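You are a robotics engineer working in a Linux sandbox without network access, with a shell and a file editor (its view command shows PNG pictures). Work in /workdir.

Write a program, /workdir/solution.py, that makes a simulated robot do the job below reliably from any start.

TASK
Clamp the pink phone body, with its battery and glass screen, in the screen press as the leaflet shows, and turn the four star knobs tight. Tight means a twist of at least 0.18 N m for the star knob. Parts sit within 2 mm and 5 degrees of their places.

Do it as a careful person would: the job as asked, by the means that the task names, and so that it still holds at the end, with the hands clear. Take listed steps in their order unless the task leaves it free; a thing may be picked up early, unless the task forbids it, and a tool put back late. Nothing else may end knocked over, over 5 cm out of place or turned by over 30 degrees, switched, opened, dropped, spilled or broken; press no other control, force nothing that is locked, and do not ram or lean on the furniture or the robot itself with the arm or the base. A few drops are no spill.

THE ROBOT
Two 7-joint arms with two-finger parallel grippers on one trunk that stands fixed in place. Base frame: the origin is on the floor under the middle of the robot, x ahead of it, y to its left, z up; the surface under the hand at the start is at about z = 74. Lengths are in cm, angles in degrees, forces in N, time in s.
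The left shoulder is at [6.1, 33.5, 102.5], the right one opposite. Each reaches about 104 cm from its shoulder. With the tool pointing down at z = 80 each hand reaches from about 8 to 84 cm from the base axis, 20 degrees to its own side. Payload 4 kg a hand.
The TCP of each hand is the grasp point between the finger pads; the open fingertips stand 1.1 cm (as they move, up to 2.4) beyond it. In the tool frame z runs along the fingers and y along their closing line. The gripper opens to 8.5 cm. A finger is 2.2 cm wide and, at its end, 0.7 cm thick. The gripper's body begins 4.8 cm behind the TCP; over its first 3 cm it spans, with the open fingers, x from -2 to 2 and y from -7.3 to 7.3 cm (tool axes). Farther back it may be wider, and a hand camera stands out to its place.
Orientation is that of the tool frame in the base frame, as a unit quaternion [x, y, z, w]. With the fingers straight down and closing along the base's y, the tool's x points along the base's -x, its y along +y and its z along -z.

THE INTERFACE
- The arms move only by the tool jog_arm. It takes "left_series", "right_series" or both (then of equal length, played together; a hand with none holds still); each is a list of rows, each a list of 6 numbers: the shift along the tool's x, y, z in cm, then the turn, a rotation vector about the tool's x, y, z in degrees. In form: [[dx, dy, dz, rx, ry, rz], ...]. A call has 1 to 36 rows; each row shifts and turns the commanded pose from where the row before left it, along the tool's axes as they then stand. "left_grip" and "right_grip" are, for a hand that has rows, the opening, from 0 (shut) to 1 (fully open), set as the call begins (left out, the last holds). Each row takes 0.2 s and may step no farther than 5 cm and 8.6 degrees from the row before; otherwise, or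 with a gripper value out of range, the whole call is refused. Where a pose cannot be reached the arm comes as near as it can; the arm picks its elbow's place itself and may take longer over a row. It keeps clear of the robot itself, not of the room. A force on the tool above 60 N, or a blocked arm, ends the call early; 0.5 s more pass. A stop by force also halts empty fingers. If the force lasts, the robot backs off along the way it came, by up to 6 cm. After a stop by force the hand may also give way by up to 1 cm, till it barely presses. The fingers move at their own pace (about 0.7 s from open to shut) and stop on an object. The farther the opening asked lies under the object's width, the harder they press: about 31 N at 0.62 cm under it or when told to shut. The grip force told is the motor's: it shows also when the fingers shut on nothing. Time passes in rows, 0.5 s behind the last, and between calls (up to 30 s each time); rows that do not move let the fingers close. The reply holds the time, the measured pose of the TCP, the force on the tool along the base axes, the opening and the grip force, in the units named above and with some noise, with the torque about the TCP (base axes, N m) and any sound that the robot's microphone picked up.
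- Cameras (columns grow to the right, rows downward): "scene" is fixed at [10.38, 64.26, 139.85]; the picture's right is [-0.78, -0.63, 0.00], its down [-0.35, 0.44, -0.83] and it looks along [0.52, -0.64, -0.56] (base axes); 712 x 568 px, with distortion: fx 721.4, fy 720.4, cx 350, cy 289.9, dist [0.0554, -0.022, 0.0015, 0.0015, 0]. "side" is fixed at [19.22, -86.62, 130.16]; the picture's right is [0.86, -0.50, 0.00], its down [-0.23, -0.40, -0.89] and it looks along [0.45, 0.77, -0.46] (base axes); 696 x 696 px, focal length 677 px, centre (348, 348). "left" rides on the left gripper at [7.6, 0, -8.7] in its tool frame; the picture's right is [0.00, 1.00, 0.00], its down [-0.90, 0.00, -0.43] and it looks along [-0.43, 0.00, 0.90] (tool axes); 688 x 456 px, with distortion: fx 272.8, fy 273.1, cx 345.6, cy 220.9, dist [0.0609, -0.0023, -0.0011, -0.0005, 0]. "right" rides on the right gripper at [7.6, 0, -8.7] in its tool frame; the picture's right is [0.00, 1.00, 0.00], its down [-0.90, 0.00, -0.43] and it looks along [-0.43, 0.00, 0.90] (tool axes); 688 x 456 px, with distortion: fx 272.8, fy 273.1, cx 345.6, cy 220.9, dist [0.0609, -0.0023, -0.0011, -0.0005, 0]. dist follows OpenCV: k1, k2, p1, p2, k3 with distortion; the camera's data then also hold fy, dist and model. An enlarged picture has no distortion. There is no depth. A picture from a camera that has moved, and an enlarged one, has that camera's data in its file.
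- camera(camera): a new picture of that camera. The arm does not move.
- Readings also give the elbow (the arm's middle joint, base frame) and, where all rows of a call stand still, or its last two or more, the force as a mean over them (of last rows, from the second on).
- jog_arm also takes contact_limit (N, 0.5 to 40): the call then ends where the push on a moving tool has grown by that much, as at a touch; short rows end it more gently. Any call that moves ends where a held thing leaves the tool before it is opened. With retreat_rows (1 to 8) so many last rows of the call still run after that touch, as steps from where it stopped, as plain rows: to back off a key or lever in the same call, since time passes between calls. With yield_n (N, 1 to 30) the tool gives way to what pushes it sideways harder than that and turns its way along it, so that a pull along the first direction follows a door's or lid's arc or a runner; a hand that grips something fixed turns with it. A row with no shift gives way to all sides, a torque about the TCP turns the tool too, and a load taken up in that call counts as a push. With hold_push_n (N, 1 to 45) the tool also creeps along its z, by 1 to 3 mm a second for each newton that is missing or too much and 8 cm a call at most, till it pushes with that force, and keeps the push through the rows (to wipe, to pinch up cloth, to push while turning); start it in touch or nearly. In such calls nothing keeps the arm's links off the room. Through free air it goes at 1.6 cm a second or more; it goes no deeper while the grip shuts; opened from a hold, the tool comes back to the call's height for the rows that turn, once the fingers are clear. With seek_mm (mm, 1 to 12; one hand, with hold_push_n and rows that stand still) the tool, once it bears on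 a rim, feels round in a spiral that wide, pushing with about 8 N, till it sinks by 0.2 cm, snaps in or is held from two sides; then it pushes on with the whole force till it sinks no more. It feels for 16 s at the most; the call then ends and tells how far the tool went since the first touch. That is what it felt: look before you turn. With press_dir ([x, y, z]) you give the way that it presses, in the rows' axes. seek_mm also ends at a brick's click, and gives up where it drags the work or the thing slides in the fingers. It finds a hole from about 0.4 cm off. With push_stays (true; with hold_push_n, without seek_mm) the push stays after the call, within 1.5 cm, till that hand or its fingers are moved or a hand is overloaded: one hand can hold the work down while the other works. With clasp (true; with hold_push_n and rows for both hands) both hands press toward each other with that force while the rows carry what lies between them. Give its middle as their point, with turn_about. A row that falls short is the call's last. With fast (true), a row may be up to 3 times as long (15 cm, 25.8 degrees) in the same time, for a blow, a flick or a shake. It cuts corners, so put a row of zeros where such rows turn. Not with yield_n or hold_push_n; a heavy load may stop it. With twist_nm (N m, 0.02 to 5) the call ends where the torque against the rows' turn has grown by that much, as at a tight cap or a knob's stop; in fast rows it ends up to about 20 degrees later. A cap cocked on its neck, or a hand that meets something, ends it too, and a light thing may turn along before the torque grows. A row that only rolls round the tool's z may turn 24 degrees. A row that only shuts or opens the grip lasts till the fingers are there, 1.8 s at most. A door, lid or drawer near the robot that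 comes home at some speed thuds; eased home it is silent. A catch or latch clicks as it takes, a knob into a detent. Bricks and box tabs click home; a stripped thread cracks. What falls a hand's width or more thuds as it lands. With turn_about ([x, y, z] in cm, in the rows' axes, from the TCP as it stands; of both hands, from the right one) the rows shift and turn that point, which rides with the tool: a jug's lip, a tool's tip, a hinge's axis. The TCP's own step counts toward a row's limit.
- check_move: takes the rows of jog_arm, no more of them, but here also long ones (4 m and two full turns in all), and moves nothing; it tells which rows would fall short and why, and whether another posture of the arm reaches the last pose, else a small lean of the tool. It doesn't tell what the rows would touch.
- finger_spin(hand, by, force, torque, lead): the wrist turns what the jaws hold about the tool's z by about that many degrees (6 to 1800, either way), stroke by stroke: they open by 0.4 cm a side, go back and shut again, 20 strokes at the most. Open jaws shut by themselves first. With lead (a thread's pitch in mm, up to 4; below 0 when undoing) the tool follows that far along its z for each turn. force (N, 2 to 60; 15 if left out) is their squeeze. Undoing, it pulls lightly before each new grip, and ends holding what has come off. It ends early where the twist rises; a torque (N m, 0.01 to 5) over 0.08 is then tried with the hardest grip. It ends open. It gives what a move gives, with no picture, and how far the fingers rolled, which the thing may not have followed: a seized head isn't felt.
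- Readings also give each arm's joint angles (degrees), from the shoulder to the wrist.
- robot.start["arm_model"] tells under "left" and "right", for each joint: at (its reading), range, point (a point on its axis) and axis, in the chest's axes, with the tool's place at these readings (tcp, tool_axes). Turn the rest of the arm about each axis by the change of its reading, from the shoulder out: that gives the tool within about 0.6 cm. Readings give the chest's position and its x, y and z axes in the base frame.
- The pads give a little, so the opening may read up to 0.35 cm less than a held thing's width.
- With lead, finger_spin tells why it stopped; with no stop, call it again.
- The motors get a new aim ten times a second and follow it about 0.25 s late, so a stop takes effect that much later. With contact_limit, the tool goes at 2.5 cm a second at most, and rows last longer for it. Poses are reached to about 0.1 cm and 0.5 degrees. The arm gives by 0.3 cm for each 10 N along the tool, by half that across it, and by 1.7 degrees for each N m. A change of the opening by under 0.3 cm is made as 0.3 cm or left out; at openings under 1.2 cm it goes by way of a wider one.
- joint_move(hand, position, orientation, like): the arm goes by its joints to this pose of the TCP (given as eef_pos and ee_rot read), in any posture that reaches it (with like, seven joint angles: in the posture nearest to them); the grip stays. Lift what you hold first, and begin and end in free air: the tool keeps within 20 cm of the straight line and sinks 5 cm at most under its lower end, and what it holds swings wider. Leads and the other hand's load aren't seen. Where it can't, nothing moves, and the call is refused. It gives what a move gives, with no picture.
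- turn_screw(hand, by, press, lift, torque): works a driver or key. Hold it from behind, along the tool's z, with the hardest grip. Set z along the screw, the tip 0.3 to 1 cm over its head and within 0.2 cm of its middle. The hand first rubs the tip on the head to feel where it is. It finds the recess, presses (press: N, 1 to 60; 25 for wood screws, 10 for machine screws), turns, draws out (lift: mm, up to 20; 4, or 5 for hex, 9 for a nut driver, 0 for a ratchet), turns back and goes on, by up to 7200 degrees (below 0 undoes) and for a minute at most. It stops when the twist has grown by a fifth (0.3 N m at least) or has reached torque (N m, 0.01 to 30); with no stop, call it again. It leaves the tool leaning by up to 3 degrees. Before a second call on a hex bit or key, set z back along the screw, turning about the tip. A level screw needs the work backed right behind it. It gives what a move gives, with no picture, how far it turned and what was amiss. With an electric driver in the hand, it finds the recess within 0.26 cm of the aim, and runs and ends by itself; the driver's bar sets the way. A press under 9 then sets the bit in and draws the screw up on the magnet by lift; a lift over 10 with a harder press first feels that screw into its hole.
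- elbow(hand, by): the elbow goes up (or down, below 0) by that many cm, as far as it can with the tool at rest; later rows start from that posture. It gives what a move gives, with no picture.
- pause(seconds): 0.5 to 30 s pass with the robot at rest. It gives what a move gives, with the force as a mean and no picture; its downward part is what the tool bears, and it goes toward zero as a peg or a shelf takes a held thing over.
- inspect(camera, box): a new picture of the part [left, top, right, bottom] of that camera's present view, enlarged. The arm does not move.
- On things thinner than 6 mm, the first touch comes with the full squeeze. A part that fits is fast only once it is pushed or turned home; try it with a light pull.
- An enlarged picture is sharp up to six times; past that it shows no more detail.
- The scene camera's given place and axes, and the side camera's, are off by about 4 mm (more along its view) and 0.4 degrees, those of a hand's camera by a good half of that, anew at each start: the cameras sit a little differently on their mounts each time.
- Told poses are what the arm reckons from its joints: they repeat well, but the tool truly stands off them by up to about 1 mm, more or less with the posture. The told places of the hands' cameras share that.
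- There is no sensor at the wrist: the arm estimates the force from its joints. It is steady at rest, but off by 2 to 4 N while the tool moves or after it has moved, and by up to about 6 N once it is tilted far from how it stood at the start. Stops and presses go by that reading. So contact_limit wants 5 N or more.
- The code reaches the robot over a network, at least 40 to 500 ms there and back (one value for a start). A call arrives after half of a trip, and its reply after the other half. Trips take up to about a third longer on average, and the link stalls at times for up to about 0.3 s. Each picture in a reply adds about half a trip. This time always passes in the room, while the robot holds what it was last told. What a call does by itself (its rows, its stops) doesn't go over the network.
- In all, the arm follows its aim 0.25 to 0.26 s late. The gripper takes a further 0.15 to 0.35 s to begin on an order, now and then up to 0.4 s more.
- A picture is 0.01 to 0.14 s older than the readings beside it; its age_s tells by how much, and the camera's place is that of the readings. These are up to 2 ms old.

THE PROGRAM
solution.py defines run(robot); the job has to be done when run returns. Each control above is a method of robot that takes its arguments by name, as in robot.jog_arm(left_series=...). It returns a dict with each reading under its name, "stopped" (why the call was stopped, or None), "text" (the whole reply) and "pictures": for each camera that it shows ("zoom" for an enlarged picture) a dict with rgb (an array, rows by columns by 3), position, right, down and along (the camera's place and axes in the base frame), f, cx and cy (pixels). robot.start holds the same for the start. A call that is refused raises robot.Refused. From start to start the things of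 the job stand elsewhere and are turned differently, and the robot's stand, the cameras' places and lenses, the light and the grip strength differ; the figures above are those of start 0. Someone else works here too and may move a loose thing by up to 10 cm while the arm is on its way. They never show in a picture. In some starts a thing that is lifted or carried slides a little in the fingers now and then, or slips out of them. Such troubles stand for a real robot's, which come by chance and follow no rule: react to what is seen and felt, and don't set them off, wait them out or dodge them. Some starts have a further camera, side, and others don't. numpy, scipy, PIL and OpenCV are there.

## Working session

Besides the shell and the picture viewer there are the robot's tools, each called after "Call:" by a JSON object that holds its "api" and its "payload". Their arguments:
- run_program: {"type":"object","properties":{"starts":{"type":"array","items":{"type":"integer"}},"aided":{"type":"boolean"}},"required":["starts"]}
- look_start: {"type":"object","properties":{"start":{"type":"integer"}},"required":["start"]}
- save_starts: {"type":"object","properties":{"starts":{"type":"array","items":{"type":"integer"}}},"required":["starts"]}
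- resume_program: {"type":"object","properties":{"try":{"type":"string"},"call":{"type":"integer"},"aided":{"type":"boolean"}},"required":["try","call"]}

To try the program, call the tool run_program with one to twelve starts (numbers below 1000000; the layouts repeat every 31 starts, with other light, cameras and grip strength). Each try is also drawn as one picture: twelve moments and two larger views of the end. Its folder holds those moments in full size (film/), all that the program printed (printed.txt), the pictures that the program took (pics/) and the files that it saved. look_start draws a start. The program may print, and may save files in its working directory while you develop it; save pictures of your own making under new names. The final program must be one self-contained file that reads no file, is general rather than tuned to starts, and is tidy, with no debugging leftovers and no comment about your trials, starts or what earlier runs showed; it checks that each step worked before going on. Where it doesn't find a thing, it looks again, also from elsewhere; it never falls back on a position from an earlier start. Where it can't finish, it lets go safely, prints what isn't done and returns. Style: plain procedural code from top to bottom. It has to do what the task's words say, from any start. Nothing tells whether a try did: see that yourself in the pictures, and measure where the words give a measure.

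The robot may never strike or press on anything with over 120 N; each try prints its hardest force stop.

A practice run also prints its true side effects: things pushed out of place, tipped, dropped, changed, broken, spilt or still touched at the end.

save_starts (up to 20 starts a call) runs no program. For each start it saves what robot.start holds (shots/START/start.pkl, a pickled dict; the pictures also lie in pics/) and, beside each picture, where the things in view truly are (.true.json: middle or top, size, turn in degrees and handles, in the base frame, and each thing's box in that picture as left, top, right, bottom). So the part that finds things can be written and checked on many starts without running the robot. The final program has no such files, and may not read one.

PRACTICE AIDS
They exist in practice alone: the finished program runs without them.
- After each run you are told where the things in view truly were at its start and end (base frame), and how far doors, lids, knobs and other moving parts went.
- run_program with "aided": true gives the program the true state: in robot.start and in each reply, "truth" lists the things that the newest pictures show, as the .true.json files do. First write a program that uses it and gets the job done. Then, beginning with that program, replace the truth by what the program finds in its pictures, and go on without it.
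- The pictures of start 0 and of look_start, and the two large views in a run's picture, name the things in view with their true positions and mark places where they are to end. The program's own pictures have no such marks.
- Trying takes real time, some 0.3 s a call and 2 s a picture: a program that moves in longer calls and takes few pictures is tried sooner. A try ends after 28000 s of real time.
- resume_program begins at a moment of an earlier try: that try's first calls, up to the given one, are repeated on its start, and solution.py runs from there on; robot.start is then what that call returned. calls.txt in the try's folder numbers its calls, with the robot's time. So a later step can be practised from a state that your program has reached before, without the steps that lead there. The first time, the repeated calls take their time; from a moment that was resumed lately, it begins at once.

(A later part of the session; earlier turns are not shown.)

Call:
{"api": "run_program", "payload": {"starts": [33,34,36,37,40,43,44,45,47,48,50,51]}}

```text
start 33: the program ran to its end; ended at 2629 s after 1330 calls; force stops 0; side effects: none; picture: runs/027_start33/film.png
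truly, at the start (base frame, cm): corner guide middle [45.1, 15.2, 75.2], turned -165.0 degrees; corner guide middle [53.7, 16.9, 75.2], turned -45.0 degrees; corner guide middle [75.6, 18.4, 75.2], turned 59.0 degrees; corner guide middle [51.0, -9.8, 75.2], turned -170.0 degrees; pink phone body middle [51.1, 37.1, 75.3], turned 36.0 degrees; slim battery middle [56.4, 29.8, 75.2], turned 36.0 degrees; glass screen middle [69.1, 35.1, 75.1], turned -1.0 degrees; foam pad middle [69.0, 26.1, 75.3], turned -1.0 degrees; pressure plate middle [57.6, -23.0, 74.5], turned 52.0 degrees; cross bar middle [61.9, -6.2, 74.5], turned -92.0 degrees; cross bar middle [94.3, -19.0, 74.5], turned 49.0 degrees; star knob middle [44.9, -4.0, 75.0], turned -175.0 degrees; star knob middle [77.4, -1.0, 75.0], turned 52.0 degrees; star knob middle [67.6, -20.6, 75.0], turned -123.0 degrees; star knob middle [83.6, -32.4, 75.0], turned -151.0 degrees; parts rest middle [53.8, 33.5, 74.5], turned -54.0 degrees
truly, at the end (base frame, cm): corner guide middle [68.1, 4.0, 76.6], turned 0.0 degrees; corner guide middle [68.2, 16.0, 76.6], turned 0.0 degrees; corner guide middle [62.8, 15.9, 76.6], turned 90.0 degrees; corner guide middle [62.8, 4.0, 76.6], turned -90.0 degrees; pink phone body middle [65.5, 9.9, 75.9], turned -90.0 degrees; slim battery middle [65.6, 11.1, 76.0], turned -90.0 degrees; glass screen middle [65.5, 9.9, 76.4], turned -90.0 degrees; foam pad middle [65.5, 10.1, 76.8], turned -90.0 degrees; pressure plate middle [65.5, 10.0, 77.7], turned 90.0 degrees; cross bar middle [65.5, 13.5, 78.7], turned -90.0 degrees; cross bar middle [65.5, 6.4, 78.7], turned -90.0 degrees; star knob middle [60.7, 6.4, 80.7], turned 33.0 degrees; star knob middle [60.7, 13.6, 80.7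], turned -23.0 degrees; star knob middle [70.3, 13.6, 80.7], turned 100.0 degrees; star knob middle [70.3, 6.4, 80.7], turned 154.0 degrees; purple cell middle [57.4, -44.5, 77.6], turned -90.0 degrees
Done: the phone is clamped and the four star knobs are tight.
drop:gui asid drop:gui asid drop:bod asid agai asid agai miss agai drop:gla asid drop:foa asid drop:bar asid miss agai drop:bar drop:kno asid drop:kno asid asid drop:kno asid asid end cpu 358 real 2990

start 34: the program ran to its end; ended at 1906 s after 1154 calls; force stops 0; side effects: none; picture: runs/027_start34/film.png
truly, at the start (base frame, cm): corner guide middle [53.0, -3.2, 75.2], turned -74.0 degrees; corner guide middle [78.1, -31.4, 75.2], turned -11.0 degrees; corner guide middle [78.8, -9.1, 75.2], turned -152.0 degrees; corner guide middle [66.7, -14.0, 75.2], turned 49.0 degrees; pink phone body middle [59.0, 28.1, 75.3], turned 13.0 degrees; slim battery middle [61.0, 19.4, 75.2], turned 13.0 degrees; glass screen middle [75.0, 24.8, 75.1], turned 0.0 degrees; foam pad middle [75.0, 15.8, 75.3], turned 0.0 degrees; pressure plate middle [45.3, -32.4, 74.5], turned 166.0 degrees; cross bar middle [53.7, -18.9, 74.5], turned 14.0 degrees; cross bar middle [71.4, -25.1, 74.5], turned -88.0 degrees; star knob middle [70.5, -33.9, 75.0], turned 72.0 degrees; star knob middle [57.4, -31.9, 75.0], turned -146.0 degrees; star knob middle [74.6, -18.5, 75.0], turned 12.0 degrees; star knob middle [87.6, -26.8, 75.0], turned 139.0 degrees; purple cell middle [57.4, -46.5, 77.6], turned -90.0 degrees
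truly, at the end (base frame, cm): corner guide middle [68.2, -6.0, 76.6], turned -90.0 degrees; corner guide middle [62.9, -5.9, 76.6], turned -180.0 degrees; corner guide middle [68.2, 5.9, 76.6], turned 0.0 degrees; corner guide middle [62.9, 5.9, 76.6], turned 90.0 degrees; pink phone body middle [65.5, 0.0, 75.9], turned -90.0 degrees; slim battery middle [65.5, 1.2, 76.0], turned -90.0 degrees; glass screen middle [65.5, 0.0, 76.4], turned -90.0 degrees; foam pad middle [65.6, 0.1, 76.8], turned -90.0 degrees; pressure plate middle [65.6, 0.0, 77.7], turned -90.0 degrees; cross bar middle [65.6, 3.6, 78.7], turned 90.0 degrees; cross bar middle [65.5, -3.6, 78.7], turned -90.0 degrees; star knob middle [70.3, 3.6, 80.7], turned -28.0 degrees; star knob middle [60.7, -3.6, 80.7], turned 85.0 degrees; star knob middle [60.7, 3.6, 80.7], turned -91.0 degrees; star knob middle [70.3, -3.6, 80.7], turned 22.0 degrees; yellow lead middle [45.8, 49.0, 74.2]
Done: the phone is clamped and the four star knobs are tight.
drop:bod asid drop:bat miss agai miss agai asid agai miss agai miss agai drop:gla asid drop:foa asid drop:pla asid drop:bar asid drop:bar asid drop:kno asid asid asid drop:kno asid drop:kno end cpu 297 real 2320

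start 36: the program ran to its end; ended at 1797 s after 1129 calls; force stops 0; side effects: none; picture: runs/027_start36/film.png
truly, at the start (base frame, cm): corner guide middle [41.6, -25.4, 75.2], turned -6.0 degrees; corner guide middle [40.9, 5.9, 75.2], turned 179.0 degrees; corner guide middle [73.5, -18.4, 75.2], turned 69.0 degrees; corner guide middle [49.5, 1.6, 75.2], turned -164.0 degrees; pink phone body middle [42.4, 30.2, 75.3], turned 14.0 degrees; slim battery middle [44.6, 21.5, 75.2], turned 14.0 degrees; glass screen middle [69.5, 40.0, 75.1], turned -2.0 degrees; foam pad middle [69.2, 31.0, 75.3], turned -2.0 degrees; pressure plate middle [64.0, -23.5, 74.5], turned -67.0 degrees; cross bar middle [72.7, 18.7, 74.5], turned -15.0 degrees; cross bar middle [82.8, -19.0, 74.5], turned 155.0 degrees; star knob middle [58.6, -10.0, 75.0], turned 122.0 degrees; star knob middle [43.1, -14.8, 75.0], turned -162.0 degrees; star knob middle [72.9, -2.4, 75.0], turned -99.0 degrees; star knob middle [46.1, -24.4, 75.0], turned -98.0 degrees; parts rest middle [43.5, 25.9, 74.5], turned -76.0 degrees
truly, at the end (base frame, cm): corner guide middle [63.2, 16.0, 76.6], turned 0.0 degrees; corner guide middle [57.8, 4.0, 76.6], turned -180.0 degrees; corner guide middle [63.2, 4.0, 76.6], turned -90.0 degrees; corner guide middle [57.8, 16.0, 76.6], turned -180.0 degrees; pink phone body middle [60.4, 10.0, 75.9], turned -90.0 degrees; slim battery middle [60.5, 11.2, 76.1], turned -90.0 degrees; glass screen middle [60.5, 9.9, 76.4], turned -90.0 degrees; foam pad middle [60.5, 9.9, 76.8], turned -90.0 degrees; pressure plate middle [60.5, 10.1, 77.7], turned 90.0 degrees; cross bar middle [60.5, 13.6, 78.7], turned -90.0 degrees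; cross bar middle [60.4, 6.3, 78.7], turned 90.0 degrees; star knob middle [65.3, 6.4, 80.7], turned 153.0 degrees; star knob middle [65.3, 13.6, 80.7], turned 99.0 degrees; star knob middle [55.7, 13.6, 80.7], turned -80.0 degrees; star knob middle [55.7, 6.4, 80.7], turned -151.0 degrees; purple cell middle [52.4, -44.5, 77.6], turned -90.0 degrees
Done: the phone is clamped and the four star knobs are tight.
asid drop:bod asid drop:bat nopl nopl asid drop:gla miss agai asid drop:foa asid drop:pla asid drop:bar drop:bar agai drop:kno asid drop:kno agai asid drop:kno asid asid asid slid awkw asid end cpu 298 real 2240

start 37: the program ran to its end; ended at 2034 s after 1161 calls; force stops 0; side effects: none; picture: runs/027_start37/film.png
truly, at the start (base frame, cm): corner guide middle [49.0, 11.0, 75.2], turned -125.0 degrees; corner guide middle [57.2, -5.5, 75.2], turned 114.0 degrees; corner guide middle [52.2, 1.0, 75.2], turned 57.0 degrees; corner guide middle [46.5, 5.0, 75.2], turned 93.0 degrees; pink phone body middle [48.8, 43.0, 75.3], turned 12.0 degrees; slim battery middle [50.8, 34.2, 75.2], turned 12.0 degrees; glass screen middle [71.2, 41.1, 75.1], turned -4.0 degrees; foam pad middle [70.6, 32.1, 75.3], turned -4.0 degrees; pressure plate middle [52.3, -20.3, 74.5], turned 25.0 degrees; cross bar middle [73.5, 20.9, 74.5], turned 142.0 degrees; cross bar middle [81.7, -15.4, 74.5], turned -156.0 degrees; star knob middle [67.5, -11.3, 75.0], turned -52.0 degrees; star knob middle [65.2, -16.5, 75.0], turned 180.0 degrees; star knob middle [72.1, 8.8, 75.0], turned 175.0 degrees; star knob middle [71.9, -1.7, 75.0], turned -131.0 degrees; parts rest middle [49.8, 38.6, 74.5], turned -78.0 degrees
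truly, at the end (base frame, cm): corner guide middle [63.2, 9.1, 76.6], turned -90.0 degrees; corner guide middle [57.8, 9.1, 76.6], turned -180.0 degrees; corner guide middle [57.8, 20.9, 76.6], turned 90.0 degrees; corner guide middle [63.2, 20.9, 76.6], turned 0.0 degrees; pink phone body middle [60.5, 15.0, 75.9], turned -90.0 degrees; slim battery middle [60.5, 16.1, 76.0], turned -90.0 degrees; glass screen middle [60.4, 15.0, 76.4], turned -90.0 degrees; foam pad middle [60.4, 15.0, 76.8], turned -90.0 degrees; pressure plate middle [60.5, 15.0, 77.7], turned -90.0 degrees; cross bar middle [60.5, 11.4, 78.7], turned -89.0 degrees; cross bar middle [60.6, 18.5, 78.7], turned -90.0 degrees; star knob middle [65.3, 11.4, 80.7], turned -83.0 degrees; star knob middle [55.7, 11.4, 80.7], turned 99.0 degrees; star knob middle [65.3, 18.6, 80.7], turned 45.0 degrees; star knob middle [55.7, 18.6, 80.7], turned -20.0 degrees; purple cell middle [52.4, -43.5, 77.6], turned -90.0 degrees
Done: the phone is clamped and the four star knobs are tight.
agai drop:gui drop:bod asid drop:bat asid drop:gla asid drop:foa asid drop:pla asid drop:bar asid drop:bar asid drop:kno drop:kno asid drop:kno asid asid asid end cpu 310 real 2468

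start 40: the program ran to its end; ended at 859 s after 539 calls; force stops 0; side effects: none; picture: runs/027_start40/film.png
truly, at the start (base frame, cm): corner guide middle [48.1, 19.2, 75.2], turned -133.0 degrees; corner guide middle [56.9, -4.0, 75.2], turned 83.0 degrees; corner guide middle [44.4, -5.2, 75.2], turned -137.0 degrees; corner guide middle [72.8, 5.1, 75.2], turned 152.0 degrees; pink phone body middle [49.8, 40.6, 75.3], turned 17.0 degrees; slim battery middle [52.4, 31.9, 75.2], turned 17.0 degrees; glass screen middle [69.9, 37.5, 75.1], turned -21.0 degrees; foam pad middle [66.7, 29.1, 75.3], turned -21.0 degrees; pressure plate middle [54.0, -16.0, 74.5], turned 18.0 degrees; cross bar middle [42.0, 4.8, 74.5], turned 45.0 degrees; cross bar middle [66.8, -8.2, 74.5], turned 86.0 degrees; star knob middle [57.5, -25.7, 75.0], turned 117.0 degrees; star knob middle [66.2, -29.6, 75.0], turned 170.0 degrees; star knob middle [67.7, -21.5, 75.0], turned -105.0 degrees; star knob middle [75.4, -21.1, 75.0], turned -89.0 degrees; purple cell middle [52.4, -36.5, 77.6], turned -90.0 degrees
truly, at the end (base frame, cm): corner guide middle [57.9, 4.0, 76.6], turned 180.0 degrees; corner guide middle [63.2, 15.9, 76.6], turned 90.0 degrees; corner guide middle [63.2, 4.0, 76.6], turned -90.0 degrees; corner guide middle [57.8, 15.9, 76.6], turned 92.0 degrees; pink phone body middle [60.5, 10.0, 76.0], turned -90.0 degrees; slim battery middle [56.9, 21.3, 75.1], turned -41.0 degrees; glass screen middle [69.9, 37.5, 75.1], turned -21.0 degrees; foam pad middle [66.7, 29.1, 75.3], turned -21.0 degrees; pressure plate middle [54.0, -16.0, 74.5], turned 18.0 degrees; cross bar middle [42.0, 4.8, 74.5], turned 45.0 degrees; cross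 bar middle [66.8, -8.2, 74.5], turned 86.0 degrees; star knob middle [57.5, -25.7, 75.0], turned 117.0 degrees; star knob middle [66.2, -29.6, 75.0], turned 170.0 degrees; star knob middle [67.7, -21.5, 75.0], turned -105.0 degrees; star knob middle [75.4, -21.1, 75.0], turned -89.0 degrees; purple cell middle [52.4, -44.5, 77.6], turned -90.0 degrees
Not finished: the fingers cannot get at the battery. Still to do: battery, glass screen, foam pad, pressure plate, cross bar, star knob, tightening the star knobs.
drop:gui drop:gui asid asid drop:bod asid drop:bat nopl nopl nopl nopl nopl nopl nopl nopl end cpu 205 real 1091

start 43: the program ran to its end; ended at 2572 s after 1299 calls; force stops 0; side effects: none; picture: runs/027_start43/film.png
truly, at the start (base frame, cm): corner guide middle [49.4, -9.0, 75.2], turned -25.0 degrees; corner guide middle [73.9, -21.9, 75.2], turned 71.0 degrees; corner guide middle [47.1, 1.6, 75.2], turned -9.0 degrees; corner guide middle [71.9, 8.8, 75.2], turned -1.0 degrees; pink phone body middle [39.5, 20.4, 75.3], turned 35.0 degrees; slim battery middle [44.6, 13.0, 75.2], turned 35.0 degrees; glass screen middle [71.9, 29.2, 75.1], turned -14.0 degrees; foam pad middle [69.8, 20.4, 75.3], turned -14.0 degrees; pressure plate middle [59.6, -28.8, 74.5], turned -173.0 degrees; cross bar middle [84.4, -29.7, 74.5], turned 31.0 degrees; cross bar middle [64.4, -21.3, 74.5], turned -99.0 degrees; star knob middle [74.8, -1.8, 75.0], turned 29.0 degrees; star knob middle [37.2, -19.5, 75.0], turned 22.0 degrees; star knob middle [47.6, -29.7, 75.0], turned 57.0 degrees; star knob middle [70.9, -9.7, 75.0], turned 53.0 degrees; parts rest middle [42.1, 16.7, 74.5], turned -55.0 degrees
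truly, at the end (base frame, cm): corner guide middle [62.9, -6.0, 76.6], turned -91.0 degrees; corner guide middle [57.8, 6.0, 76.6], turned 90.0 degrees; corner guide middle [57.6, -5.9, 76.6], turned -91.0 degrees; corner guide middle [63.2, 6.0, 76.6], turned -1.0 degrees; pink phone body middle [60.4, 0.0, 75.9], turned -91.0 degrees; slim battery middle [60.4, 1.2, 76.0], turned -92.0 degrees; glass screen middle [60.3, 0.0, 76.4], turned -91.0 degrees; foam pad middle [60.4, 0.0, 76.8], turned -91.0 degrees; pressure plate middle [60.4, 0.1, 77.6], turned -91.0 degrees; cross bar middle [60.3, -3.5, 78.6], turned -91.0 degrees; cross bar middle [60.4, 3.6, 78.6], turned -91.0 degrees; star knob middle [65.1, -3.6, 80.7], turned -155.0 degrees; star knob middle [65.2, 3.6, 80.7], turned -91.0 degrees; star knob middle [55.5, -3.5, 80.7], turned -93.0 degrees; star knob middle [68.5, -3.7, 75.2], turned 145.0 degrees; purple cell middle [52.4, -46.5, 77.6], turned -90.0 degrees
Not finished: the fingers cannot get at the star knob. Still to do: star knob, tightening the star knobs.
drop:gui asid drop:bod asid drop:bat drop:gla asid drop:foa asid drop:pla asid drop:bar asid asid asid asid drop:bar drop:kno drop:kno asid asid asid nopl post nopl nopl nopl nopl nopl nopl nopl end cpu 536 real 3091

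start 44: the program ran to its end; ended at 2071 s after 1086 calls; force stops 0; side effects: none; picture: runs/027_start44/film.png
truly, at the start (base frame, cm): corner guide middle [73.4, 10.1, 75.2], turned 12.0 degrees; corner guide middle [46.6, 3.9, 75.2], turned -134.0 degrees; corner guide middle [56.2, -13.0, 75.2], turned 71.0 degrees; corner guide middle [46.7, -22.8, 75.2], turned -124.0 degrees; pink phone body middle [47.0, 23.6, 75.3], turned 6.0 degrees; slim battery middle [47.9, 14.7, 75.2], turned 6.0 degrees; glass screen middle [71.5, 30.2, 75.1], turned 0.0 degrees; foam pad middle [71.5, 21.2, 75.3], turned 0.0 degrees; pressure plate middle [64.4, -30.2, 74.5], turned 85.0 degrees; cross bar middle [67.9, -13.8, 74.5], turned -83.0 degrees; cross bar middle [75.6, -28.2, 74.5], turned 81.0 degrees; star knob middle [37.2, -16.5, 75.0], turned 159.0 degrees; star knob middle [89.6, -26.2, 75.0], turned -162.0 degrees; star knob middle [58.8, -20.2, 75.0], turned 28.0 degrees; star knob middle [71.2, -4.7, 75.0], turned 26.0 degrees; parts rest middle [47.4, 19.1, 74.5], turned -84.0 degrees
truly, at the end (base frame, cm): corner guide middle [63.2, 5.9, 76.6], turned 0.0 degrees; corner guide middle [57.9, -6.0, 76.6], turned -90.0 degrees; corner guide middle [57.8, 5.9, 76.6], turned 90.0 degrees; corner guide middle [63.2, -6.0, 76.6], turned 0.0 degrees; pink phone body middle [60.4, 0.0, 75.9], turned -90.0 degrees; slim battery middle [50.2, 7.2, 74.2], turned -14.0 degrees; glass screen middle [71.5, 30.2, 75.1], turned 0.0 degrees; foam pad middle [71.5, 21.2, 75.3], turned 0.0 degrees; pressure plate middle [64.4, -30.2, 74.5], turned 85.0 degrees; cross bar middle [67.9, -13.8, 74.5], turned -83.0 degrees; cross bar middle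 [75.6, -28.2, 74.5], turned 81.0 degrees; star knob middle [37.2, -16.5, 75.0], turned 159.0 degrees; star knob middle [89.6, -26.2, 75.0], turned -162.0 degrees; star knob middle [58.8, -20.2, 75.0], turned 28.0 degrees; star knob middle [71.2, -4.7, 75.0], turned 26.0 degrees; purple cell middle [52.4, -46.5, 77.6], turned -90.0 degrees
Not finished: the battery was not found. Still to do: battery, glass screen, foam pad, pressure plate, cross bar, star knob, tightening the star knobs.
drop:gui asid drop:gui nopl agai drop:gui drop:bod asid drop:bat asid asid end cpu 597 real 2624

start 45: the program ran to its end; ended at 2027 s after 1180 calls; force stops 0; side effects: none; picture: runs/027_start45/film.png
truly, at the start (base frame, cm): corner guide middle [48.1, -27.9, 75.2], turned -50.0 degrees; corner guide middle [73.0, -15.7, 75.2], turned -89.0 degrees; corner guide middle [72.6, 18.7, 75.2], turned -75.0 degrees; corner guide middle [83.2, -20.6, 75.2], turned -167.0 degrees; pink phone body middle [43.7, 34.6, 75.3], turned 34.0 degrees; slim battery middle [48.7, 27.1, 75.2], turned 34.0 degrees; glass screen middle [69.1, 41.8, 75.1], turned 1.0 degrees; foam pad middle [69.3, 32.8, 75.3], turned 1.0 degrees; pressure plate middle [50.3, -17.1, 74.5], turned -87.0 degrees; cross bar middle [71.4, -25.9, 74.5], turned -113.0 degrees; cross bar middle [59.2, -3.4, 74.5], turned -83.0 degrees; star knob middle [63.6, -8.7, 75.0], turned 156.0 degrees; star knob middle [35.0, -3.6, 75.0], turned -16.0 degrees; star knob middle [72.4, -3.9, 75.0], turned -50.0 degrees; star knob middle [72.5, 13.0, 75.0], turned 163.0 degrees; purple cell middle [52.4, -36.5, 77.6], turned -90.0 degrees
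truly, at the end (base frame, cm): corner guide middle [63.2, 16.0, 76.6], turned 0.0 degrees; corner guide middle [57.8, 16.0, 76.6], turned -180.0 degrees; corner guide middle [63.2, 4.0, 76.6], turned -88.0 degrees; corner guide middle [57.8, 4.1, 76.6], turned -180.0 degrees; pink phone body middle [60.5, 10.0, 75.9], turned -90.0 degrees; slim battery middle [60.6, 11.2, 76.1], turned -90.0 degrees; glass screen middle [60.5, 10.0, 76.4], turned -90.0 degrees; foam pad middle [60.5, 10.0, 76.8], turned -90.0 degrees; pressure plate middle [60.5, 10.1, 77.7], turned -90.0 degrees; cross bar middle [60.6, 13.6, 78.7], turned 90.0 degrees; cross bar middle [60.5, 6.5, 78.7], turned -90.0 degrees; star knob middle [55.7, 6.4, 80.7], turned -25.0 degrees; star knob middle [65.3, 13.6, 80.7], turned -141.0 degrees; star knob middle [55.7, 13.6, 80.7], turned 160.0 degrees; star knob middle [65.3, 6.4, 80.7], turned -28.0 degrees; purple cell middle [52.4, -44.5, 77.6], turned -90.0 degrees
Done: the phone is clamped and the four star knobs are tight.
drop:gui asid drop:gui asid drop:gui asid drop:bod asid miss agai drop:bat asid drop:gla asid drop:foa asid drop:pla asid drop:bar asid drop:bar asid drop:kno asid asid drop:kno asid drop:kno asid end cpu 301 real 2435

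start 47: the program ran to its end; ended at 2339 s after 1348 calls; force stops 0; side effects: none; picture: runs/027_start47/film.png
truly, at the start (base frame, cm): corner guide middle [48.4, 6.1, 75.2], turned 29.0 degrees; corner guide middle [84.1, -35.9, 75.2], turned -172.0 degrees; corner guide middle [56.1, -17.7, 75.2], turned -81.0 degrees; corner guide middle [80.3, 2.3, 75.2], turned 63.0 degrees; pink phone body middle [59.2, 20.6, 75.3], turned -4.0 degrees; slim battery middle [58.5, 11.6, 75.2], turned -4.0 degrees; glass screen middle [75.4, 24.9, 75.1], turned 2.0 degrees; foam pad middle [75.7, 15.9, 75.3], turned 2.0 degrees; pressure plate middle [60.6, -27.7, 74.5], turned -146.0 degrees; cross bar middle [41.6, -9.5, 74.5], turned 89.0 degrees; cross bar middle [45.6, -25.2, 74.5], turned 34.0 degrees; star knob middle [77.4, -24.1, 75.0], turned 2.0 degrees; star knob middle [76.1, -19.0, 75.0], turned 84.0 degrees; star knob middle [79.4, -10.4, 75.0], turned -145.0 degrees; star knob middle [69.5, -42.3, 75.0], turned 57.0 degrees; parts rest middle [58.8, 16.1, 74.5], turned -94.0 degrees
truly, at the end (base frame, cm): corner guide middle [62.8, 1.0, 76.6], turned 90.0 degrees; corner guide middle [68.2, -11.0, 76.6], turned 0.0 degrees; corner guide middle [68.2, 1.0, 76.6], turned 90.0 degrees; corner guide middle [62.9, -11.0, 76.6], turned -179.0 degrees; pink phone body middle [65.5, -5.0, 75.9], turned -90.0 degrees; slim battery middle [65.5, -3.9, 76.1], turned -90.0 degrees; glass screen middle [65.5, -5.0, 76.4], turned -90.0 degrees; foam pad middle [65.5, -5.0, 76.8], turned -90.0 degrees; pressure plate middle [65.5, -4.9, 77.7], turned -90.0 degrees; cross bar middle [65.5, -8.6, 78.7], turned 90.0 degrees; cross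 bar middle [65.6, -1.4, 78.7], turned 90.0 degrees; star knob middle [60.7, -1.4, 80.7], turned -35.0 degrees; star knob middle [70.3, -8.6, 80.7], turned -43.0 degrees; star knob middle [70.3, -1.4, 80.7], turned 155.0 degrees; star knob middle [60.7, -8.6, 80.7], turned 81.0 degrees; yellow lead middle [45.8, 44.0, 74.2]
Done: the phone is clamped and the four star knobs are tight.
drop:gui asid drop:gui asid asid drop:bod asid drop:bat drop:gla asid drop:foa asid drop:pla asid drop:bar asid drop:bar drop:kno drop:kno asid asid asid drop:kno asid asid drop:kno bloc miss agai asid asid asid end cpu 407 real 2815

start 48: the program ran to its end; ended at 2378 s after 1301 calls; force stops 0; side effects: none; picture: runs/027_start48/film.png
truly, at the start (base frame, cm): corner guide middle [42.5, -12.2, 75.2], turned -116.0 degrees; corner guide middle [53.6, -4.9, 75.2], turned -179.0 degrees; corner guide middle [54.2, -15.9, 75.2], turned -66.0 degrees; corner guide middle [69.9, -24.1, 75.2], turned 95.0 degrees; pink phone body middle [45.9, 11.4, 75.3], turned 24.0 degrees; slim battery middle [49.6, 3.2, 75.2], turned 24.0 degrees; glass screen middle [68.2, 23.8, 75.1], turned 4.0 degrees; foam pad middle [68.9, 14.8, 75.3], turned 4.0 degrees; pressure plate middle [53.2, -36.2, 74.5], turned 8.0 degrees; cross bar middle [69.0, -17.9, 74.5], turned 85.0 degrees; cross bar middle [57.9, -44.7, 74.5], turned -102.0 degrees; star knob middle [65.1, -26.2, 75.0], turned -17.0 degrees; star knob middle [57.1, -21.5, 75.0], turned -62.0 degrees; star knob middle [83.6, -38.2, 75.0], turned -26.0 degrees; star knob middle [86.7, -32.6, 75.0], turned -80.0 degrees; parts rest middle [47.8, 7.3, 74.5], turned -66.0 degrees
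truly, at the end (base frame, cm): corner guide middle [68.2, -11.0, 76.6], turned -90.0 degrees; corner guide middle [68.2, 1.0, 76.6], turned 0.0 degrees; corner guide middle [62.9, -10.9, 76.6], turned 180.0 degrees; corner guide middle [62.8, 1.0, 76.6], turned 90.0 degrees; pink phone body middle [65.5, -5.0, 75.9], turned -90.0 degrees; slim battery middle [65.6, -3.9, 76.1], turned -90.0 degrees; glass screen middle [65.5, -4.9, 76.4], turned -90.0 degrees; foam pad middle [65.5, -5.0, 76.8], turned 90.0 degrees; pressure plate middle [65.5, -5.0, 77.7], turned 90.0 degrees; cross bar middle [65.5, -8.6, 78.7], turned 90.0 degrees; cross bar middle [65.5, -1.4, 78.7], turned 90.0 degrees; star knob middle [60.7, -1.4, 80.7], turned -155.0 degrees; star knob middle [25.6, -8.6, 75.4], turned -166.0 degrees; star knob middle [60.7, -8.6, 80.7], turned -150.0 degrees; star knob middle [70.3, -8.6, 80.7], turned 77.0 degrees; yellow lead middle [45.8, 44.0, 74.2]
Not finished: the star knob was not found. Still to do: star knob, tightening the star knobs.
drop:gui asid drop:bod asid drop:bat drop:gla asid drop:foa asid slid awkw asid drop:pla asid drop:bar drop:bar asid agai drop:kno agai asid drop:kno asid asid deto refu agai deto refu deto refu end cpu 432 real 2779

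start 50: the program ran to its end; ended at 873 s after 540 calls; force stops 0; side effects: none; picture: runs/027_start50/film.png
truly, at the start (base frame, cm): corner guide middle [78.8, -36.7, 75.2], turned 163.0 degrees; corner guide middle [51.7, -45.3, 75.2], turned 118.0 degrees; corner guide middle [59.1, -19.6, 75.2], turned 94.0 degrees; corner guide middle [74.3, -12.2, 75.2], turned 32.0 degrees; pink phone body middle [42.3, 8.0, 75.3], turned 30.0 degrees; slim battery middle [46.8, 0.2, 75.2], turned 30.0 degrees; glass screen middle [63.4, 26.4, 75.1], turned -10.0 degrees; foam pad middle [61.8, 17.5, 75.3], turned -10.0 degrees; pressure plate middle [61.7, -33.7, 74.5], turned -5.0 degrees; cross bar middle [47.4, -31.4, 74.5], turned -155.0 degrees; cross bar middle [44.7, -15.1, 74.5], turned 99.0 degrees; star knob middle [73.2, -26.3, 75.0], turned 164.0 degrees; star knob middle [66.8, -41.5, 75.0], turned -74.0 degrees; star knob middle [61.2, -25.5, 75.0], turned 72.0 degrees; star knob middle [67.6, -18.6, 75.0], turned 104.0 degrees; parts rest middle [44.6, 4.1, 74.5], turned -60.0 degrees
truly, at the end (base frame, cm): corner guide middle [57.8, -10.9, 76.6], turned 179.0 degrees; corner guide middle [63.2, 0.9, 76.6], turned 0.0 degrees; corner guide middle [63.2, -11.0, 76.6], turned -89.0 degrees; corner guide middle [57.9, 0.9, 76.6], turned 90.0 degrees; pink phone body middle [54.0, 6.8, 75.2], turned -9.0 degrees; slim battery middle [46.8, 0.2, 75.2], turned 30.0 degrees; glass screen middle [63.4, 26.4, 75.1], turned -10.0 degrees; foam pad middle [61.8, 17.5, 75.3], turned -10.0 degrees; pressure plate middle [61.7, -33.7, 74.5], turned -5.0 degrees; cross bar middle [47.4, -31.4, 74.5], turned -155.0 degrees;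 cross bar middle [44.7, -15.1, 74.5], turned 99.0 degrees; star knob middle [73.2, -26.3, 75.0], turned 164.0 degrees; star knob middle [66.8, -41.5, 75.0], turned -74.0 degrees; star knob middle [61.2, -25.5, 75.0], turned 72.0 degrees; star knob middle [67.6, -18.6, 75.0], turned 104.0 degrees; purple cell middle [52.4, -51.5, 77.6], turned -90.0 degrees
Not finished: there is no room to set the phone body down. Still to do: phone body, battery, glass screen, foam pad, pressure plate, cross bar, star knob, tightening the star knobs.
post drop:gui asid drop:gui asid asid drop:gui drop:bod nopl end cpu 183 real 1069

start 51: the program ran to its end; ended at 2072 s after 1170 calls; force stops 0; side effects: none; picture: runs/027_start51/film.png
truly, at the start (base frame, cm): corner guide middle [49.6, 7.7, 75.2], turned 95.0 degrees; corner guide middle [50.4, -1.8, 75.2], turned 63.0 degrees; corner guide middle [66.1, -25.9, 75.2], turned 23.0 degrees; corner guide middle [71.9, -13.2, 75.2], turned -94.0 degrees; pink phone body middle [48.6, 40.5, 75.3], turned 29.0 degrees; slim battery middle [52.9, 32.6, 75.2], turned 29.0 degrees; glass screen middle [68.7, 39.8, 75.1], turned -9.0 degrees; foam pad middle [67.2, 30.9, 75.3], turned -9.0 degrees; pressure plate middle [41.9, -11.8, 74.5], turned 114.0 degrees; cross bar middle [54.7, -18.7, 74.5], turned -158.0 degrees; cross bar middle [70.6, -7.0, 74.5], turned -112.0 degrees; star knob middle [66.5, -15.1, 75.0], turned -139.0 degrees; star knob middle [83.6, -26.0, 75.0], turned 45.0 degrees; star knob middle [73.1, -26.2, 75.0], turned -36.0 degrees; star knob middle [74.0, 8.2, 75.0], turned -39.0 degrees; purple cell middle [52.4, -36.5, 77.6], turned -90.0 degrees
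truly, at the end (base frame, cm): corner guide middle [57.9, 4.0, 76.6], turned -179.0 degrees; corner guide middle [57.8, 15.9, 76.6], turned 90.0 degrees; corner guide middle [63.2, 4.0, 76.6], turned 0.0 degrees; corner guide middle [63.2, 16.0, 76.6], turned 0.0 degrees; pink phone body middle [60.5, 10.0, 75.9], turned -90.0 degrees; slim battery middle [60.6, 11.2, 76.0], turned -90.0 degrees; glass screen middle [60.6, 10.0, 76.4], turned -90.0 degrees; foam pad middle [60.6, 9.9, 76.8], turned -90.0 degrees; pressure plate middle [60.6, 10.0, 77.6], turned 90.0 degrees; cross bar middle [60.6, 13.5, 78.6], turned -90.0 degrees; cross bar middle [60.5, 6.4, 78.6], turned -89.0 degrees; star knob middle [55.8, 6.3, 80.7], turned -25.0 degrees; star knob middle [65.3, 13.6, 80.7], turned -81.0 degrees; star knob middle [65.4, 6.4, 80.7], turned 151.0 degrees; star knob middle [55.7, 13.5, 80.7], turned 41.0 degrees; purple cell middle [52.4, -44.5, 77.6], turned -90.0 degrees
Done: the phone is clamped and the four star knobs are tight.
drop:gui asid drop:gui drop:bod asid drop:bat nopl nopl push miss agai drop:gla asid drop:foa asid drop:pla deto post drop:bar asid drop:bar asid drop:kno asid asid drop:kno asid asid drop:kno asid asid asid end cpu 311 real 2481
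```

```bash
cd /workdir; wc -l src/*; cat src/z_run.py; cat src/y_begin.py; cat dev/build.py; ls runs
```

```text
    93 src/a_geom.py
   102 src/b_shapes.py
   105 src/c_parts.py
   268 src/d_vision.py
   322 src/e_arm.py
    99 src/f_look.py
   139 src/g_find.py
   168 src/g_gone.py
   263 src/h_handle.py
   410 src/i_act.py
   136 src/k_knobs.py
    16 src/y_begin.py
    35 src/z_run.py
  2156 total
def clear_hands(job):
    """Put down what is still held, and take both hands away."""
    try:
        if job["load"]:
            put_aside(job)
    except GiveUp:
        hand = job["load"]["hand"]
        job["load"] = None
        move(job, hand, shift(z=-12) @ job["aim"][hand], step=0.4, contact_limit=6)
        let_go(job, hand)
    except Slipped:
        job["load"] = None
    for hand in HANDS:
        park(job, hand)


def run(robot):
    job = begin(robot)
    try:
        find_press(job)
        for hand in HANDS:
            calibrate(job, hand)
        find_leaflet(job)
        survey(job, KINDS)
        for kind in KINDS:
            while free_seats(job, kind):
                fit_part(job, kind)
        tighten(job)
        print("Done: the phone is clamped and the four star knobs are tight.")
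    except (GiveUp, robot.Refused) as reason:
        left = [KINDS[kind]["name"] for kind in KINDS if free_seats(job, kind)]
        print("Not finished: %s. Still to do: %s." % (reason, ", ".join(left + ["tightening the star knobs"])))
    mark(job, "job.pkl")
    clear_hands(job)
    note("END")
def begin(robot):
    job = {"robot": robot, "now": robot.start, "press": {}, "leaflet": None, "placed": [], "loose": [],
           "racks": {}, "misses": [], "turned": {}, "views": [], "load": None, "aim": {}, "shoulder": {}, "lens": {}, "mount": {},
           "correction": {}, "caution": 1.0, "doubt": dict.fromkeys(HANDS, 1.0)}
    chest = shift(*robot.start["chest position"])
    chest[:3, :3] = np.array(robot.start["chest axes"], float).T
    for hand in HANDS:
        shot = make_shot(call(job, "camera", camera=hand)["pictures"][hand])
        job["aim"][hand] = tool(job, hand)
        job["shoulder"][hand] = apply(chest, [6.0, 33.0 if hand == "left" else -33.0, 0])
        job["lens"][hand] = {key: shot[key] for key in ("f", "centre", "dist", "size")}
        job["mount"][hand] = inv(tool(job, hand)) @ shot["told"]
        job["correction"][hand] = np.eye(4)
    return job


import glob,sys,re,base64,zlib
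src=''.join(open(f).read() for f in sorted(glob.glob('/workdir/src/[a-z]_*.py')))
if len(sys.argv)>1 and sys.argv[1]=='final':
    src=''.join(l for l in src.splitlines(True) if not re.match(r'\s*(note|show|mark)\(',l))
    src=src.rstrip()+'\n'
else:
    src+=open('/workdir/dev/debug.py').read()
    for f in sys.argv[1:]:
        src+='_JOB=%r\n'%base64.b64encode(zlib.compress(open(f,'rb').read())) if f.endswith('.pkl') else open(f).read()
compile(src,'s','exec')
open('/workdir/solution.py','w').write(src)
003_start0
004_start0
005_start0
005_start10
005_start2
006_start0
007_start0
008_start0
009_start0
009_start10
009_start2
010_start0
011_start0
011_start10
011_start2
011_start5
012_start5
013_start10
013_start3
013_start5
014_start10
015_start10
016_start10
017_start2
017_start3
017_start4
017_start6
018_start2
018_start3
018_start4
018_start6
019_start1
019_start7
019_start8
019_start9
020_start1
020_start11
020_start7
020_start8
021_start0
021_start10
021_start12
021_start13
021_start14
021_start15
021_start16
021_start17
021_start18
021_start3
021_start5
021_start6
022_start15
023_start1
023_start11
023_start15
023_start18
023_start19
023_start2
023_start20
023_start21
023_start4
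023_start7
023_start8
023_start9
024_start15
025_start1
026_start1
027_start33
027_start34
027_start36
027_start37
027_start40
027_start43
027_start44
027_start45
027_start47
027_start48
027_start50
027_start51
```

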